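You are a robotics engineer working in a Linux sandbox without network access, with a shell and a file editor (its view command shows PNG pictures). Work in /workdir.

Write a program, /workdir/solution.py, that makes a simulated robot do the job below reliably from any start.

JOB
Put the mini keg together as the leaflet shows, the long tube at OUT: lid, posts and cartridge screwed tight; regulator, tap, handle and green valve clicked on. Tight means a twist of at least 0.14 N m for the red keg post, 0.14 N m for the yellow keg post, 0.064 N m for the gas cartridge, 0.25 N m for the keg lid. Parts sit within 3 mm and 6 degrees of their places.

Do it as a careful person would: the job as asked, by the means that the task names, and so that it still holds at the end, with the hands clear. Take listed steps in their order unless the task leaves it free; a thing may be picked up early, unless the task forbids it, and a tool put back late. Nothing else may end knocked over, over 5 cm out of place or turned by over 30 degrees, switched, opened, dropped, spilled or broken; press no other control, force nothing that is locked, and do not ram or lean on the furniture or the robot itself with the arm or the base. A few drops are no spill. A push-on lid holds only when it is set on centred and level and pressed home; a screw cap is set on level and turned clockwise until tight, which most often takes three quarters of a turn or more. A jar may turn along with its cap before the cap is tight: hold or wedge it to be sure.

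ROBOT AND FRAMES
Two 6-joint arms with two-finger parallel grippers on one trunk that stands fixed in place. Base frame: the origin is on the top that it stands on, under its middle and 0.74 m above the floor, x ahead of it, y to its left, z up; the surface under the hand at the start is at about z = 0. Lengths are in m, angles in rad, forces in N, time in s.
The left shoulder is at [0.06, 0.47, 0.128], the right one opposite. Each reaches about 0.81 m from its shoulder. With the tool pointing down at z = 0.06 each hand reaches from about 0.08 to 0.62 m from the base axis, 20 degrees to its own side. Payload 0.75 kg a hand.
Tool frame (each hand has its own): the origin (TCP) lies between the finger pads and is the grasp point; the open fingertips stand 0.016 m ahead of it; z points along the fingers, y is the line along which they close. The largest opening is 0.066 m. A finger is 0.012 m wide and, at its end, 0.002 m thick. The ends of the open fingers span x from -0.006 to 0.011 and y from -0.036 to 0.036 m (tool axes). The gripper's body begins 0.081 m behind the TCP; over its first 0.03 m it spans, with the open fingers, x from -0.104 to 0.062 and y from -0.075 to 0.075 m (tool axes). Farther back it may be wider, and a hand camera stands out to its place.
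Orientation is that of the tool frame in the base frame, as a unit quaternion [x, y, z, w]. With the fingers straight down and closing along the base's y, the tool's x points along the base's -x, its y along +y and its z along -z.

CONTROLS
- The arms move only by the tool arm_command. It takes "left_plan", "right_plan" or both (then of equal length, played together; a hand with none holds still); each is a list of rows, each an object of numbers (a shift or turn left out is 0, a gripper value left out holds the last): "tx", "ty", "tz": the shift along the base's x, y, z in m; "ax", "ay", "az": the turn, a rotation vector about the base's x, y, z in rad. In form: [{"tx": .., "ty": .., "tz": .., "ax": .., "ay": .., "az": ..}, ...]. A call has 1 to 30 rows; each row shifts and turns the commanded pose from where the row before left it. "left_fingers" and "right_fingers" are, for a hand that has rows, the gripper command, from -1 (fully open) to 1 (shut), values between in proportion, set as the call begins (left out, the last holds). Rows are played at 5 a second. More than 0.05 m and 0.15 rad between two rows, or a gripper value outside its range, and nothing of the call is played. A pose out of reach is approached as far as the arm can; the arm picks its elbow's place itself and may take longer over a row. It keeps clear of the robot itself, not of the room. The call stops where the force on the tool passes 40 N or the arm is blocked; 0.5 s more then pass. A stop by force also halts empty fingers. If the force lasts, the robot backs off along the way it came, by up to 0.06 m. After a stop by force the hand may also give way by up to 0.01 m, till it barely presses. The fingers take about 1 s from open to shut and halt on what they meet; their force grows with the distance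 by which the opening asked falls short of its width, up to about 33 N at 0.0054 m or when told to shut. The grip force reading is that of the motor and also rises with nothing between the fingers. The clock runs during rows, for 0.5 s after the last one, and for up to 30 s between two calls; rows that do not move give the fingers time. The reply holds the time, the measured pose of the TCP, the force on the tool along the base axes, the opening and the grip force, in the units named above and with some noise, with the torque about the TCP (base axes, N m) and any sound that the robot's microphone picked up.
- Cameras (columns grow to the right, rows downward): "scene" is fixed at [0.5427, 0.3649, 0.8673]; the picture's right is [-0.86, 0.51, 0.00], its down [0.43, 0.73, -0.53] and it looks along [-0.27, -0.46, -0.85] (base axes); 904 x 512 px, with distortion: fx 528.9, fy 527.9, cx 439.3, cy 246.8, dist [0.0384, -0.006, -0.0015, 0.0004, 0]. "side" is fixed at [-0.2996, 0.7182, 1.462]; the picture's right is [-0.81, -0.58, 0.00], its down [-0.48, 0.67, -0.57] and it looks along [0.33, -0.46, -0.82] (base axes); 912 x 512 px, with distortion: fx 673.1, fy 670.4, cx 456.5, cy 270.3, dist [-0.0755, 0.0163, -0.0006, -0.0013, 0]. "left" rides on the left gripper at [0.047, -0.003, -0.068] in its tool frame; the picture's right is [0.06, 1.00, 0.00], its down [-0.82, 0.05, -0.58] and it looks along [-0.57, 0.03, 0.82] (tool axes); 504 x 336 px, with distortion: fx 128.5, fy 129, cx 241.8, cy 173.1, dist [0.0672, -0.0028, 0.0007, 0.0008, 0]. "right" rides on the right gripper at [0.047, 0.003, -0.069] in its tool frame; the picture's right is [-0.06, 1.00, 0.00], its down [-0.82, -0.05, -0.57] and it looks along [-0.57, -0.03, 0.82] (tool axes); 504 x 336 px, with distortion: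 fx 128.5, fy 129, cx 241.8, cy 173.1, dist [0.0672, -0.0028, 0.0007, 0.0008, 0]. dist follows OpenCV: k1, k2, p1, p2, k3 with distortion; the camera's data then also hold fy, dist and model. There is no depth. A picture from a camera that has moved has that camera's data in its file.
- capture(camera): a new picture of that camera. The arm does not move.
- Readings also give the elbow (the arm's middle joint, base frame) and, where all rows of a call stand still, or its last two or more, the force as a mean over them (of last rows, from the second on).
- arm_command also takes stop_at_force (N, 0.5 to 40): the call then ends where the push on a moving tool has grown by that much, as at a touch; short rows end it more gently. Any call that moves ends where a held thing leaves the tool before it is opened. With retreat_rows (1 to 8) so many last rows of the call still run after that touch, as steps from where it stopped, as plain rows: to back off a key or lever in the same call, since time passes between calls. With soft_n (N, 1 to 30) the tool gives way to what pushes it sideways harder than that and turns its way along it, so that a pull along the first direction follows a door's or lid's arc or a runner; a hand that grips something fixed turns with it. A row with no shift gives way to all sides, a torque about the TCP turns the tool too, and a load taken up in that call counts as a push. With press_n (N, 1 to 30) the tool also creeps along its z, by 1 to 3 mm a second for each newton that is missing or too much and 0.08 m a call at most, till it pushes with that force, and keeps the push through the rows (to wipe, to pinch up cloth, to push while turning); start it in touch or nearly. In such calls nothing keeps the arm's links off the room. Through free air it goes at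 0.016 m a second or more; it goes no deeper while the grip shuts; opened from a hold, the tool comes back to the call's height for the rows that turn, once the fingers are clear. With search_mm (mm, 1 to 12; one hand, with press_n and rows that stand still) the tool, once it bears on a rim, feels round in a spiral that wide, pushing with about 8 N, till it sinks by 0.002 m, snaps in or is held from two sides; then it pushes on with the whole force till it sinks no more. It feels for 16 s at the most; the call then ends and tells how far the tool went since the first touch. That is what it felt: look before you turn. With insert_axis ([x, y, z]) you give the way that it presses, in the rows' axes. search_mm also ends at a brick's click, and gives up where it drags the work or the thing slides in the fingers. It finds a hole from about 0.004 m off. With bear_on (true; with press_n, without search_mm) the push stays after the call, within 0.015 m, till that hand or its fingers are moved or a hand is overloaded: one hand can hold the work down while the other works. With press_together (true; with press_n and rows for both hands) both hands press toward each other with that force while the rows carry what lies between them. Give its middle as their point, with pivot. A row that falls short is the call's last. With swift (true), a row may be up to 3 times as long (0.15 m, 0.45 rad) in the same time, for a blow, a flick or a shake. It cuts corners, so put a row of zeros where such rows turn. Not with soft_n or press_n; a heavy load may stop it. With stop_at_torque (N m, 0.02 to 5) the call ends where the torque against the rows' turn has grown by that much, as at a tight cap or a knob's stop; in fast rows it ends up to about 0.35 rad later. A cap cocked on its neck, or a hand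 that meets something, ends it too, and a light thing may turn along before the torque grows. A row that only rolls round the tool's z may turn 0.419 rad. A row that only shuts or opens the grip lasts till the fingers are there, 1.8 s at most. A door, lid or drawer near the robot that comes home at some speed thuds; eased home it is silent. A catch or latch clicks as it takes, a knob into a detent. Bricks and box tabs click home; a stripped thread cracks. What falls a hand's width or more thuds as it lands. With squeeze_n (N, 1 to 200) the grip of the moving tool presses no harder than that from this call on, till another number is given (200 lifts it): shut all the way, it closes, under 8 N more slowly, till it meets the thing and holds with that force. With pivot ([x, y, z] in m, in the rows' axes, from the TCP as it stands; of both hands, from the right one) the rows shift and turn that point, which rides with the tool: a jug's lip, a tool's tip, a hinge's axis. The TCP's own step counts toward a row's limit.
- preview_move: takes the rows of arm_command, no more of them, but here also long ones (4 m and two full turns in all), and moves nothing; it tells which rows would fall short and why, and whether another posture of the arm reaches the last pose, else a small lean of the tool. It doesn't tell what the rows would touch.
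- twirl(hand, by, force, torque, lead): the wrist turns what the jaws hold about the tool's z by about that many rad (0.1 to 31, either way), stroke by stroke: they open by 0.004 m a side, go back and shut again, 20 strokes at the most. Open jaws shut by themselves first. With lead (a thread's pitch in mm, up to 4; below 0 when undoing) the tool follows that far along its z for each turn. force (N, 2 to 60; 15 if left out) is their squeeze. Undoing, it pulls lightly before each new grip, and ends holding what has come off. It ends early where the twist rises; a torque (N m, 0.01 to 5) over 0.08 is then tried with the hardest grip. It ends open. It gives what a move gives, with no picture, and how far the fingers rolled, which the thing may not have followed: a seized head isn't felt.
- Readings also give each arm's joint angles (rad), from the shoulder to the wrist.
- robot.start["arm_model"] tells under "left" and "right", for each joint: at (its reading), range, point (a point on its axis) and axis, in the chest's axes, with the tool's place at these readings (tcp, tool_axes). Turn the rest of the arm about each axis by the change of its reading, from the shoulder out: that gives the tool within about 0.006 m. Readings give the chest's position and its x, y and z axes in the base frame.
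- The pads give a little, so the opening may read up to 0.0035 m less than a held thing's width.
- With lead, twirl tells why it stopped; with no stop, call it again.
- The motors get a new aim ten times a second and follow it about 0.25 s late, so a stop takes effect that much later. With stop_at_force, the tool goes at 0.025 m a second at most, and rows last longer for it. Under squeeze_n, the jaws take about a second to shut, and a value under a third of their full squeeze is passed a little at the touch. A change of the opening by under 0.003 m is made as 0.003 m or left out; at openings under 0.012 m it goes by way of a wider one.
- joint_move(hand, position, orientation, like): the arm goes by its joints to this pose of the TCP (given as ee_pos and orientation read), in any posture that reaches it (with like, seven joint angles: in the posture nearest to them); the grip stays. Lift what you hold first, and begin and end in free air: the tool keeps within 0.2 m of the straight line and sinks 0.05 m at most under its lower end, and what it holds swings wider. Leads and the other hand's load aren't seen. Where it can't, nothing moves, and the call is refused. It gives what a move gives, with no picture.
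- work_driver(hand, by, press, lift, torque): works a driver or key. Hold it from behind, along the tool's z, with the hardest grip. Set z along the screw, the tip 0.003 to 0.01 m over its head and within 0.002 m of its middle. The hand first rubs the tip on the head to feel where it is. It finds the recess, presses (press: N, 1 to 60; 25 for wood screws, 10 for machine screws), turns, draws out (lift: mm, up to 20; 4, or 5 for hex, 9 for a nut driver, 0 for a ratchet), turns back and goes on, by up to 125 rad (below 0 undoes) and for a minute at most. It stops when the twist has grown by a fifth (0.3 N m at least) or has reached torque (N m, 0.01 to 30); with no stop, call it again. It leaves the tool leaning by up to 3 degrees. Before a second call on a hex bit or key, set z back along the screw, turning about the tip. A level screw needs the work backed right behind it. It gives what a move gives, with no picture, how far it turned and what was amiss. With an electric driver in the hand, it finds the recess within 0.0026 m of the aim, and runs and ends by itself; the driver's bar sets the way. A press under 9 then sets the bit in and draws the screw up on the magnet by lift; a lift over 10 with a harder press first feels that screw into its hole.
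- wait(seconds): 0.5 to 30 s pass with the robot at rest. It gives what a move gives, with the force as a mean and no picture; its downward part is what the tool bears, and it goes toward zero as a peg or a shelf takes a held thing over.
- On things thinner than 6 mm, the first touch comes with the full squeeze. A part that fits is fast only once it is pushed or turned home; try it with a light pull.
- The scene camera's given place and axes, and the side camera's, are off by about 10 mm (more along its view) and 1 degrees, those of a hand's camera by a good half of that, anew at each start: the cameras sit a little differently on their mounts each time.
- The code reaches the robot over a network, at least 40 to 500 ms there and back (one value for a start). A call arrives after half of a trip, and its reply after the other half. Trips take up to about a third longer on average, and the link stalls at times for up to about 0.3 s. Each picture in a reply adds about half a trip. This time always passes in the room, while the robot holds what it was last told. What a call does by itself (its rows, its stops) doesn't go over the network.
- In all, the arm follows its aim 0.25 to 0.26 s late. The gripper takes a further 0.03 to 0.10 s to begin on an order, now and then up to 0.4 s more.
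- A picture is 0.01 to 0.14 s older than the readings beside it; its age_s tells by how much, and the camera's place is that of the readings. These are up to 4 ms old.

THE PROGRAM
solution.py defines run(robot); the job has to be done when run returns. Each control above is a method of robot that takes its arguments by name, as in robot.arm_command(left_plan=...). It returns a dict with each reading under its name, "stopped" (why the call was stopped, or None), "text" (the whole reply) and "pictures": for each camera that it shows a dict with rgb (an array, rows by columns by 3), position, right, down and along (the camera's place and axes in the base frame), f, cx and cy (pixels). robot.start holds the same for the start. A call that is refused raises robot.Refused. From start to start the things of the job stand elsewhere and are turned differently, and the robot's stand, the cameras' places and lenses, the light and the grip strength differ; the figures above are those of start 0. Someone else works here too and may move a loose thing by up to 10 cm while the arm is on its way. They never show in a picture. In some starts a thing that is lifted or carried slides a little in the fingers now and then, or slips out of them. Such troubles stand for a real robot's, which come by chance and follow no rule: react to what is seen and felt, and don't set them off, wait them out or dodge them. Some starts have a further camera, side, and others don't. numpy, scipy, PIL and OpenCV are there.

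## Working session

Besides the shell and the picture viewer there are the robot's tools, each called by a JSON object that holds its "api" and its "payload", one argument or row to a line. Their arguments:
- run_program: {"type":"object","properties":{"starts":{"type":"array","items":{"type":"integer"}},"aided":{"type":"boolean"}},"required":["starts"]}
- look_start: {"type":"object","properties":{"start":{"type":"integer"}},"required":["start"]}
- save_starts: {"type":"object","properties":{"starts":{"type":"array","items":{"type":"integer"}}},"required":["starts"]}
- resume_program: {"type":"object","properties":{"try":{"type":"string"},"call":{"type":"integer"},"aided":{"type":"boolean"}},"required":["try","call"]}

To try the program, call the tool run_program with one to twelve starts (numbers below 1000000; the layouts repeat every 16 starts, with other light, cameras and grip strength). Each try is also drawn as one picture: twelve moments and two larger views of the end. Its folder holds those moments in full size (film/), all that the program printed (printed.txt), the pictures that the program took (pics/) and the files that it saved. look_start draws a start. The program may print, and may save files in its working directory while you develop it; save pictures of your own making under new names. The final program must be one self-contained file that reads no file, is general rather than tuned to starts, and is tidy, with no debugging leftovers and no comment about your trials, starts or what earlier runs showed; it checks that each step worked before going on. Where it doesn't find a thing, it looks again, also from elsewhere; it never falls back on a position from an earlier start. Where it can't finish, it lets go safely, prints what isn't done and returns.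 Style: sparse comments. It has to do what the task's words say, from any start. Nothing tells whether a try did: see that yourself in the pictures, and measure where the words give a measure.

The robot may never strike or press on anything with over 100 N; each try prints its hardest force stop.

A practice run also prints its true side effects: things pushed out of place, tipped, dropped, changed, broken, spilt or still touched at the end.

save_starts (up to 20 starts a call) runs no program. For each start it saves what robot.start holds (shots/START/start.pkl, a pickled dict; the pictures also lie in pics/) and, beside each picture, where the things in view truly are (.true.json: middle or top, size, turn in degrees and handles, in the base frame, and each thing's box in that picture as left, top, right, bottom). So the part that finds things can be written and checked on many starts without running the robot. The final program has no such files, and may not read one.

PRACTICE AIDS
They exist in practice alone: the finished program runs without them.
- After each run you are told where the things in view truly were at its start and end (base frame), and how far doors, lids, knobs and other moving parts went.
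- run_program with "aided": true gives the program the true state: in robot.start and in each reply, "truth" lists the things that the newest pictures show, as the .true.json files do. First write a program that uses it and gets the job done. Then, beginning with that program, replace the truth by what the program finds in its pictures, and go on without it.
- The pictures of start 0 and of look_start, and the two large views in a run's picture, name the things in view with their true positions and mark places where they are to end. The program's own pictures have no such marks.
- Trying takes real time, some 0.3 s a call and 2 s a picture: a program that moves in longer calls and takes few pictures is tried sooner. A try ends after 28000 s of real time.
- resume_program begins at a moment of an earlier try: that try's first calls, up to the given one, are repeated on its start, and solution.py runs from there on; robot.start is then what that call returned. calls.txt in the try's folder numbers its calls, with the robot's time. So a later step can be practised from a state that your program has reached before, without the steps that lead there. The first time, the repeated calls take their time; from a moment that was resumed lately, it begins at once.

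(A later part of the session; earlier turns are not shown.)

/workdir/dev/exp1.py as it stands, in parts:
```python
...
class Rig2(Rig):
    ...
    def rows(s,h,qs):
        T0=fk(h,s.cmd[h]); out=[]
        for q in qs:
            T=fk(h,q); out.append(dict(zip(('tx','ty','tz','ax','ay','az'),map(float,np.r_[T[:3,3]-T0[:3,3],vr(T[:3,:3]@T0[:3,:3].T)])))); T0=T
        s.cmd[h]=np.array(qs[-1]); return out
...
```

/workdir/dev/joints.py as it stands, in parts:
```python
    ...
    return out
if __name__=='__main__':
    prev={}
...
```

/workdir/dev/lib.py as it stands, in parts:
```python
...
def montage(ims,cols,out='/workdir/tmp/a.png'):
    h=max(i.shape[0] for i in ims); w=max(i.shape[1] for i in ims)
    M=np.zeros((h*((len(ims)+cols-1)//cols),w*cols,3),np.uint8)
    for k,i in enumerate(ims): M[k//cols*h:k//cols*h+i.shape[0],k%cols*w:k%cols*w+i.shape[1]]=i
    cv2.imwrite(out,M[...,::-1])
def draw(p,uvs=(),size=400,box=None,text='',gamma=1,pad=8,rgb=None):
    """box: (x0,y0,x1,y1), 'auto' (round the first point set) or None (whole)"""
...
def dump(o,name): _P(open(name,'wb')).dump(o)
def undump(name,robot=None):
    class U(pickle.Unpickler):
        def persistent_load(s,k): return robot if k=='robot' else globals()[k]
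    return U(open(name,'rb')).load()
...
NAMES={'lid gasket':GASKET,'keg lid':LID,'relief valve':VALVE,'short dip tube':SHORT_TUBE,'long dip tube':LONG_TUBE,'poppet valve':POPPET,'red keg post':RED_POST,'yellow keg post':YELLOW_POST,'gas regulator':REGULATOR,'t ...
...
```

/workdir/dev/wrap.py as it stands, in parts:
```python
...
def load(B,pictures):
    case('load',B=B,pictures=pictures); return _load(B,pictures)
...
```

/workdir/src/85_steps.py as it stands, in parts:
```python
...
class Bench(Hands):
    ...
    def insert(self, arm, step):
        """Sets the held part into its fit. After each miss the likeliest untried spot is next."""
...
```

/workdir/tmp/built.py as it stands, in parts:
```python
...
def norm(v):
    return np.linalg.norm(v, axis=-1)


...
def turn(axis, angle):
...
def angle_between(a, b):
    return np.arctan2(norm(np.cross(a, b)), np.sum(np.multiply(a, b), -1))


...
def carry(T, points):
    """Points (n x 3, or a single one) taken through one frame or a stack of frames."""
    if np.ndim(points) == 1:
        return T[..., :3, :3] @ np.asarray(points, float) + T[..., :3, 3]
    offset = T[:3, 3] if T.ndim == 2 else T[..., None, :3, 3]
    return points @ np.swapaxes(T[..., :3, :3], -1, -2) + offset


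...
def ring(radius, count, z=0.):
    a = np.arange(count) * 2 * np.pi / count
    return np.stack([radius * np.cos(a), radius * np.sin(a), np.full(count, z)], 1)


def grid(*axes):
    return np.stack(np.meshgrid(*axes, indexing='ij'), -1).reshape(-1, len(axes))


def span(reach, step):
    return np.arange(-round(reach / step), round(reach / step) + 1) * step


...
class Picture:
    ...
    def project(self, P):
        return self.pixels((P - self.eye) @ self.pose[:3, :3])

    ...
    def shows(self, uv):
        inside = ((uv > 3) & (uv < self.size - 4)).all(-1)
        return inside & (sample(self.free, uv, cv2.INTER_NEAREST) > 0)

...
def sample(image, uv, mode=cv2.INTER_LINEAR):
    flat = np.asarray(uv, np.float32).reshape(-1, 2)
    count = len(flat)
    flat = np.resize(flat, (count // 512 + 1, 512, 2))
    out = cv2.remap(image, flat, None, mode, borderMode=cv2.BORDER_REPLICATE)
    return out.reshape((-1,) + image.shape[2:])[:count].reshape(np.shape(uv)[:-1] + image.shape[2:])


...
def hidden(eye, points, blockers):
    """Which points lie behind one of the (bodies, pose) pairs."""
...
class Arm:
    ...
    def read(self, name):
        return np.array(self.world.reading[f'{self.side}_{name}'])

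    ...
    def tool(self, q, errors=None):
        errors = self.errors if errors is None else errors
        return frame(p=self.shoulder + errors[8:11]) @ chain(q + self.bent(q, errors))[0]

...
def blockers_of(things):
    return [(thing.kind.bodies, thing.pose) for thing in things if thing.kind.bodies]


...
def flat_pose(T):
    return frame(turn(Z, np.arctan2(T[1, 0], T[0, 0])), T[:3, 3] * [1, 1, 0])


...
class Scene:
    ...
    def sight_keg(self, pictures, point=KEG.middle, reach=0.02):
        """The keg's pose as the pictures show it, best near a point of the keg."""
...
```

View /workdir/tmp/a.png

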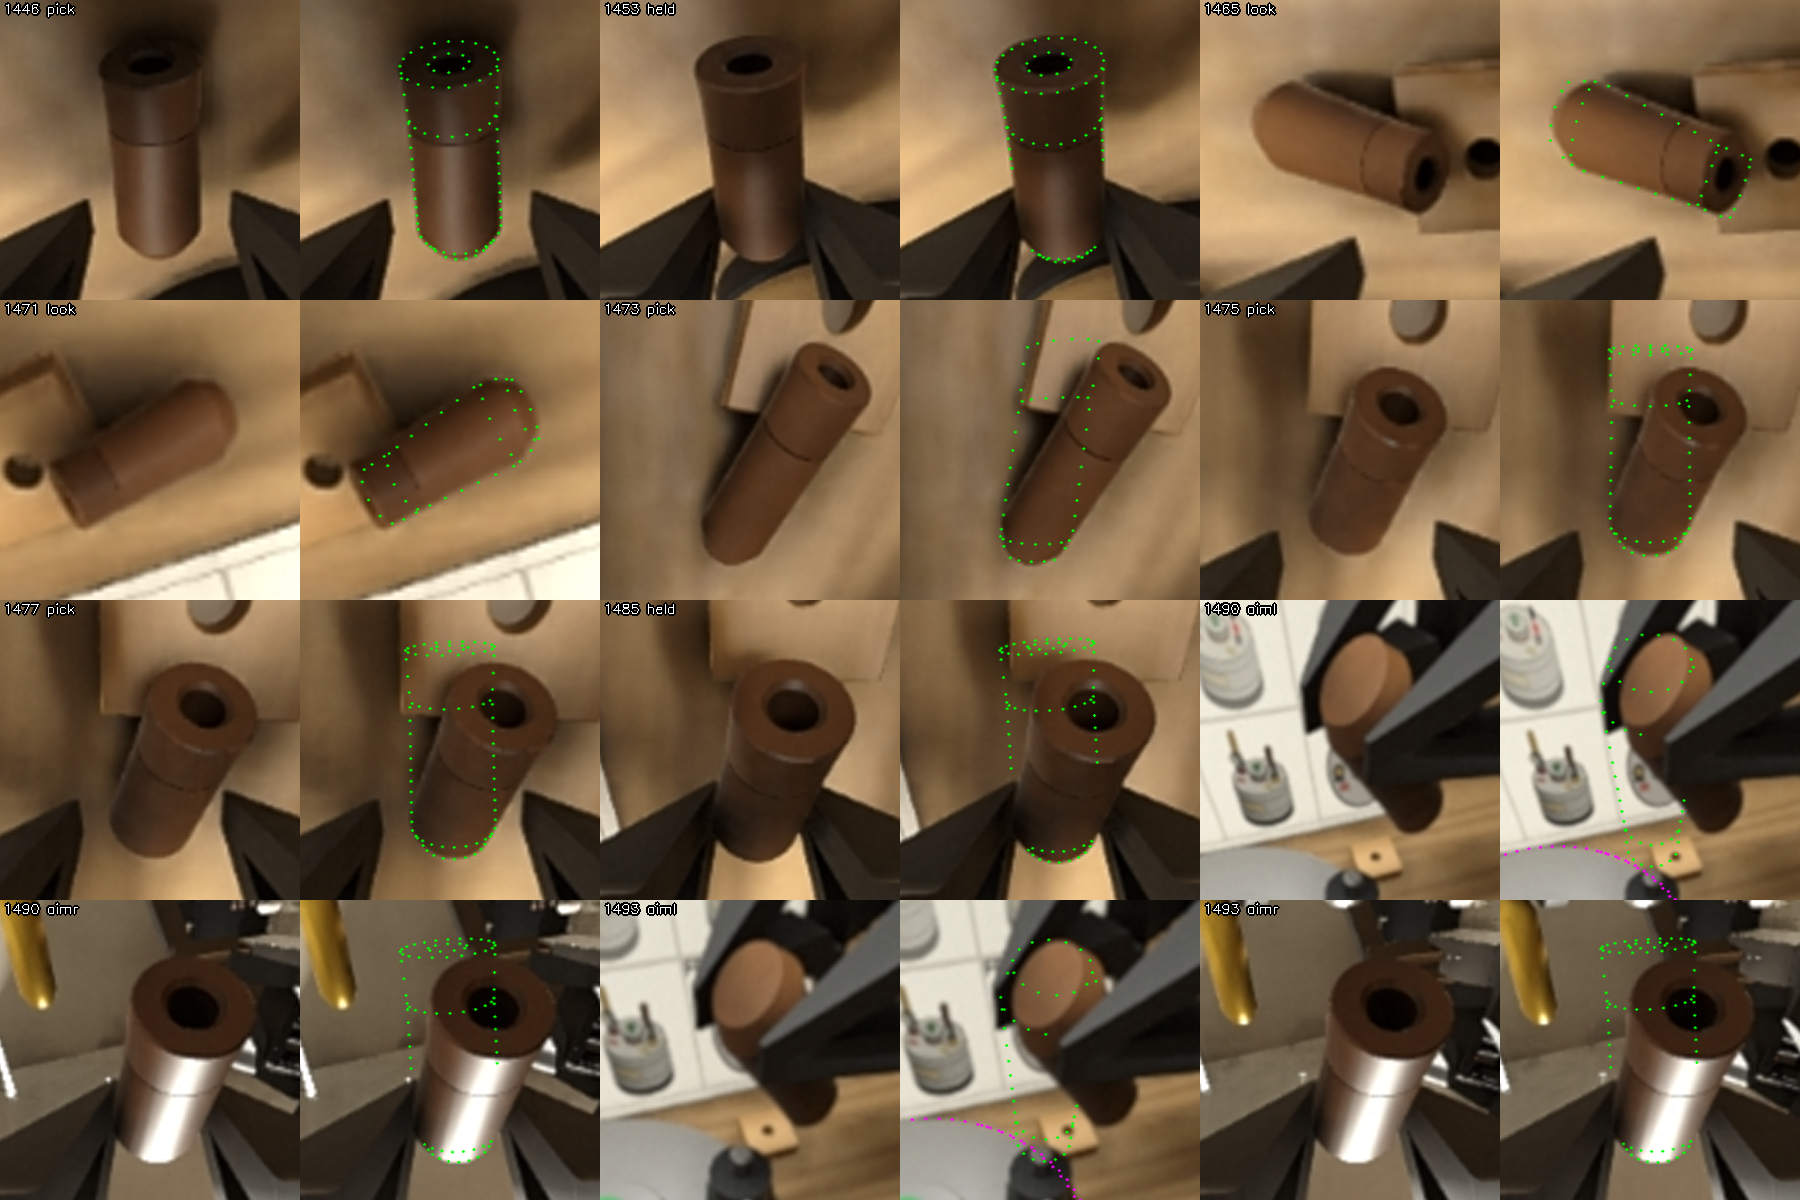

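```bash
cd /workdir && cat > tmp/h0.py <<'EOF'
"""collects in-hand cases (pictures, model, truth in the picture's own frame)"""
import sys; sys.path.insert(0,'/workdir/dev')
from lib import *
import lib; lib.note=lambda *a:None
os.makedirs('tmp/held',exist_ok=True)
for run in sys.argv[1:]:
  for d in sorted(glob.glob(f'runs/{run}*/cases')):
    out=[]
    for f in sorted(glob.glob(d+'/*_load.pkl')):
        S=undump(f); B=S['B']; P=S['pictures']; arm=P[-1].arm; plan=arm.plan; kind=arm.load.kind; tool=P[-1].tool
        tk=[t for t in S['truth'] if t['name']=='mini keg']; tp=[t for t in S['truth'] if NAMES.get(t['name']) is kind]
        T=tool@plan.grip; true=tilt=None
        if len(P)>1 and tk and tp:
            tp=min(tp,key=lambda t:norm(carry(T,kind.middle)-t['centre']))
            keg=Fit([P[-1]],B.keg_edges,B.keg.pose,arm.load.seat[:3,3],KEG_DOUBT,(3,2,1.5)).pose; seat=arm.load.seat[:3,3]
            rel=turn(Z,-tk[0]['yaw']*DEG)@(np.array(tp['centre'])-np.array(tk[0]['centre'])*[1,1,0])
            true=carry(keg,seat)+flat_pose(keg)[:3,:3]@(rel-seat); tilt=tp['tilt']
        near=[(t.kind,t.pose) for t in B.near(T[:3,3],[arm.load],0.03) if t.kind.bodies]
        for p in P: p.side=p.arm.side
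        for p in P: del p.arm; p.loads=[]
        out.append(dict(name=d[5:8]+'_'+d[14:16]+':'+os.path.basename(f)[:4],kind=kind,P=P,tool=tool,grip=plan.grip,point=plan.point,axes=plan.axes,lean=plan.lean,near=near,true=true,tilt=tilt,opening=arm.opening,held=plan.held,depth=plan.depth))
    dump(out,'tmp/held/'+d[5:16]+'.pkl'); print(d,len(out))
EOF
time python tmp/h0.py 048 050
```

```text
runs/048_start64/cases 60
runs/048_start65/cases 55
runs/048_start66/cases 56
runs/048_start67/cases 116
runs/048_start68/cases 94
runs/048_start69/cases 58
runs/050_start71/cases 79
runs/050_start72/cases 62
runs/050_start73/cases 90
runs/050_start74/cases 40
runs/050_start75/cases 62
real	0m51.496s
user	0m50.431s
sys	0m0.708s
```

```bash
cd /workdir && cat > tmp/h1.py <<'EOF'
import sys; sys.path.insert(0,'/workdir/dev')
from lib import *
C=sum((undump(f) for f in sorted(glob.glob('tmp/held/*.pkl'))),[])
C=[c for c in C if c['kind'] is POPPET]
ims=[]
one=[c for c in C if len(c['P'])==1]
one.sort(key=lambda c:-c['lean'])
sel=[(c,-1) for c in one[:4]]+[([d for d in C if len(d['P'])==2 and d['name'][:6]==c['name'][:6] and d['name']>c['name']][1],k) for k in(0,1) for c in one[:4]]
for c,k in sel:
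    p=c['P'][k]; T=c['tool']@c['grip']; u=p.project(carry(T,POPPET.middle)); r=20/norm(p.eye-T[:3,3])*1e-3*128*1.1
    ims.append(draw(p,[p.project(carry(T,np.vstack([np.outer(np.arange(0,26,5),UP)*MM])))],380,np.r_[u-r,u+r],c['name']+f' {c["lean"]/DEG:.0f}',gamma=.7))
montage(ims,4)
EOF
python tmp/h1.py && echo ok
```

```text
Traceback (most recent call last):
  File "/workdir/tmp/h1.py", line 8, in <module>
    sel=[(c,-1) for c in one[:4]]+[([d for d in C if len(d['P'])==2 and d['name'][:6]==c['name'][:6] and d['name']>c['name']][1],k) for k in(0,1) for c in one[:4]]
                                    ~~~~~~~~~~~~~~~~~~~~~~~~~~~~~~~~~~~~~~~~~~~~~~~~~~~~~~~~~~~~~~~~~~~~~~~~~~~~~~~~~~~~~~~~~^^^
IndexError: list index out of range
```

```bash
cd /workdir && sed -i "s/d\['name'\]>c\['name'\]\]\[1\]/d['name']>c['name']][0]/; s/one.sort(key=lambda c:-c\['lean'\])/one=[c for c in one if abs(c['lean'])<1]; one.sort(key=lambda c:-c['lean'])/" tmp/h1.py; sed -i "s/os.path.basename(f)\[:4\]/os.path.basename(f)[:4]/; s/d\[5:8\]+'_'+d\[14:16\]/d[5:8]+'_'+d[14:16]/" tmp/h0.py; python - <<'EOF'
import sys; sys.path.insert(0,'dev')
from lib import *
C=undump('tmp/held/050_start71.pkl'); print([(c['name'],c['kind'].name,len(c['P'])) for c in C if c['kind'] is POPPET])
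EOF
python tmp/h1.py && echo ok
```

```text
[('050_71:0758', 'poppet', 1), ('050_71:0762', 'poppet', 2), ('050_71:0765', 'poppet', 2), ('050_71:0780', 'poppet', 2), ('050_71:0793', 'poppet', 2), ('050_71:0809', 'poppet', 1), ('050_71:0813', 'poppet', 2), ('050_71:0816', 'poppet', 2), ('050_71:0828', 'poppet', 2)]Traceback (most recent call last):
  File "/workdir/tmp/h1.py", line 8, in <module>
    sel=[(c,-1) for c in one[:4]]+[([d for d in C if len(d['P'])==2 and d['name'][:6]==c['name'][:6] and d['name']>c['name']][0],k) for k in(0,1) for c in one[:4]]
                                    ~~~~~~~~~~~~~~~~~~~~~~~~~~~~~~~~~~~~~~~~~~~~~~~~~~~~~~~~~~~~~~~~~~~~~~~~~~~~~~~~~~~~~~~~~^^^
IndexError: list index out of range
```

```bash
cd /workdir && python - <<'EOF'
s=open('tmp/h1.py').read()
s=s.replace("one.sort(key","one=[c for c in one if any(len(d['P'])==2 and d['name'][:6]==c['name'][:6] and d['name']>c['name'] for d in C)]; one.sort(key")
open('tmp/h1.py','w').write(s)
EOF
python tmp/h1.py && echo ok; grep -c "load 1" runs/048*/log.txt runs/050*/log.txt | tr '\n' ' '; grep -B1 -A1 "====" runs/050_start74/log.txt | head -0; python - <<'EOF'
import glob
for f in sorted(glob.glob('/workdir/runs/0[45][08]_*/log.txt')):
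    L=open(f).read().split('\n'); cur=None; out=[]
    for i,l in enumerate(L):
        if '====' in l: cur=l.split('====')[1].split()[0]
        if ' load 1 ' in l and ' keg ' in L[i-1]: out.append(cur)
    if out: print(f[14:25],{k:out.count(k) for k in out})
EOF
```

```text
ok
runs/048_start64/log.txt:19 runs/048_start65/log.txt:20 runs/048_start66/log.txt:20 runs/048_start67/log.txt:28 runs/048_start68/log.txt:24 runs/048_start69/log.txt:17 runs/050_start71/log.txt:27 runs/050_start72/log.txt:18 runs/050_start73/log.txt:22 runs/050_start74/log.txt:11 runs/050_start75/log.txt:17 048_start65 {'short': 3}
048_start66 {'red': 5}
048_start67 {'red': 7}
048_start68 {'red': 5}
050_start71 {'short': 3, 'red': 11}
050_start72 {'poppet': 3}
```

View /workdir/tmp/a.png

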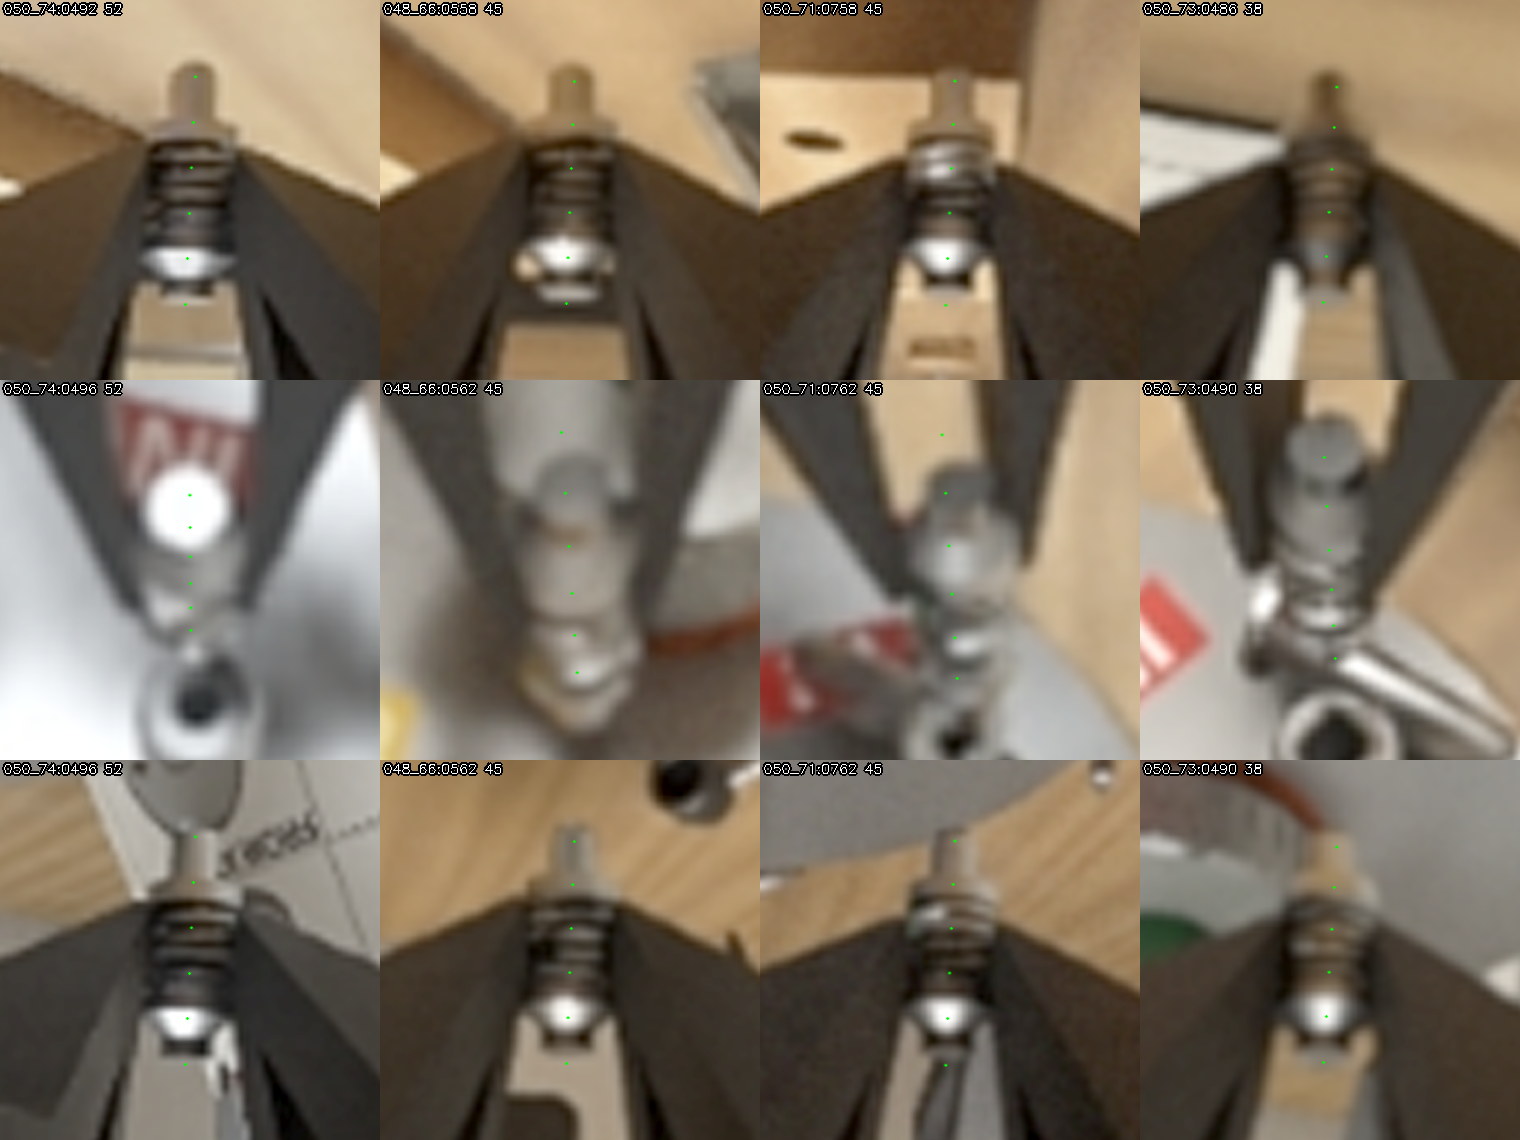

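```bash
cd /workdir && cat > tmp/s0.py <<'EOF'
"""collects port views: (picture, centre of the port top, tube in?)"""
import sys; sys.path.insert(0,'/workdir/dev')
from lib import *
import lib; lib.note=lambda *a:None
out=[]
for f in sorted(glob.glob('runs/048*/cases/*_sits.pkl')+glob.glob('runs/050*/cases/*_sits.pkl')):
    S=undump(f); k=S['k']
    if k not in(2,3,4,1): continue
    B=S['B']
    for p in S['pictures']:
        for side,name in((-1,'short dip tube'),(1,'long dip tube')):
            seat=np.array([side*PORT_X,0,125])*MM
            try: keg=B.sight_keg([p],seat)
            except Trouble: continue
            c=carry(keg,seat); has=k>3 or k==3 and side<0
            if f[5:16]=='050_start73' and side<0 or f[5:16]=='050_start75' and side>0 or f[5:16]=='050_start71' and side<0: has=False
            if not p.shows(p.project(c+ring(.007,8))).all() or hidden(p.eye,c+ring(.007,8,.002),p.hands+blockers_of(B.seated[:3])).any(): continue
            q=Picture.__new__(Picture); q.__dict__.update({a:b for a,b in p.__dict__.items() if a not in('arm','hands','loads')})
            out.append((f[5:8]+'_'+f[14:16]+':'+os.path.basename(f)[:4],q,c,has,len(S['pictures'])))
dump(out,'tmp/ports.pkl'); print(len(out),sum(o[3] for o in out))
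EOF
python tmp/s0.py; cat > tmp/s1.py <<'EOF'
import sys; sys.path.insert(0,'/workdir/dev')
from lib import *
def bore(p,c):
    grey=p.rgb.astype(np.float32).mean(2)
    spots=c+grid(span(2.4,0.3),span(2.4,0.3),[0])*MM
    def level(centres,r): return sample(grey,p.project(centres[...,None,:]+ring(r*MM,16)))
    c=spots[(level(spots,1.5).mean(1)+0.5*level(spots,2.8).mean(1)-level(spots,5.6).mean(1)).argmin()]
    dark,mid,rim=level(c,1.).mean(),level(c,3.8).mean(),level(c,5.6).mean()
    return (mid-dark)/(rim-dark),(rim-dark)/rim,c
if __name__=='__main__':
    D=undump('tmp/ports.pkl'); rows=[]
    for name,p,c,has,n in D:
        r,con,_=bore(p,c); rows.append((has,norm(p.eye-c)*1e3,angle_between(p.eye-c,UP)/DEG,r,con,name))
    for has in(True,False):
        print(has)
        for lo,hi in((0,130),(130,180),(180,300)):
            for a,b in((0,25),(25,45),(45,90)):
                R=sorted((r[3],r[4]) for r in rows if r[0]==has and lo<=r[1]<hi and a<=r[2]<b)
                if R: print(' ',lo,a,' '.join(f'{x:.2f}'[1:]+('' if c>.45 else '?') if 0<x<1 else f'{x:.1f}'+('' if c>.45 else '?') for x,c in R))
EOF
python tmp/s1.py
```

```text
147 93
True
  0 0 .85 .89
  0 25 .79 .81 .81 .86 .88
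  0 45 .87? .92 1.2? 1.3? 1.7?
  130 0 .20 .45 .78 .79 .80 .80 .81 .81 .82 .82 .83 .84 .85 .85 .86 .88
  130 25 .39 .47 .50 .55? .74 .79 .80 .80 .81 .81 .81 .81 .81 .82 .82 .82 .82 .82 .83 .83 .83 .83 .84 .84 .85 .85 .86 .87 .89 .92 .93 .93
  130 45 .35? .70 .72? .79? .80 .81 .81 .81 .84 .84 .85 .86 .87 .88? .88 .89 .92 .93? .99? 1.2?
  180 25 .83
  180 45 .37? .56? .87 .90 .94 .96 .96? .97 1.0? 1.1? 1.1? 1.2?
False
  0 0 .03 .04 .05 .05 .05 .05 .10
  0 25 .10 .21 .30 .58
  0 45 .50 1.4?
  130 0 .28
  130 25 .15 .18 .30 .33 .44 .45 .47 .53
  130 45 .26 .34 .40 .44 .45 .48 .50 .51 .52 .53 .54 .54 .63 .66 .72
  180 25 .30
  180 45 .36 .42 .47 .50? .50 .50 .59 .60 .63? .63? .64? .66 .66 .66 .70? 1.1?
```

```bash
cd /workdir && cat > tmp/s2.py <<'EOF'
import sys; sys.path.insert(0,'/workdir/tmp')
from s1 import *
D=undump('tmp/ports.pkl'); ims=[]
for name,p,c,has,n in D:
    r,con,c2=bore(p,c); a=angle_between(p.eye-c,UP)/DEG
    if a<50 and (has and r<.76 or not has and r>.52):
        u=p.project(c); ims.append(draw(p,[p.project(c2+ring(.0038,6)),p.project(c)],200,np.r_[u-16,u+16],f'{name} {int(has)} {r:.2f}'))
montage(ims,6)
EOF
python tmp/s2.py && echo ok
```

```text
ok
```

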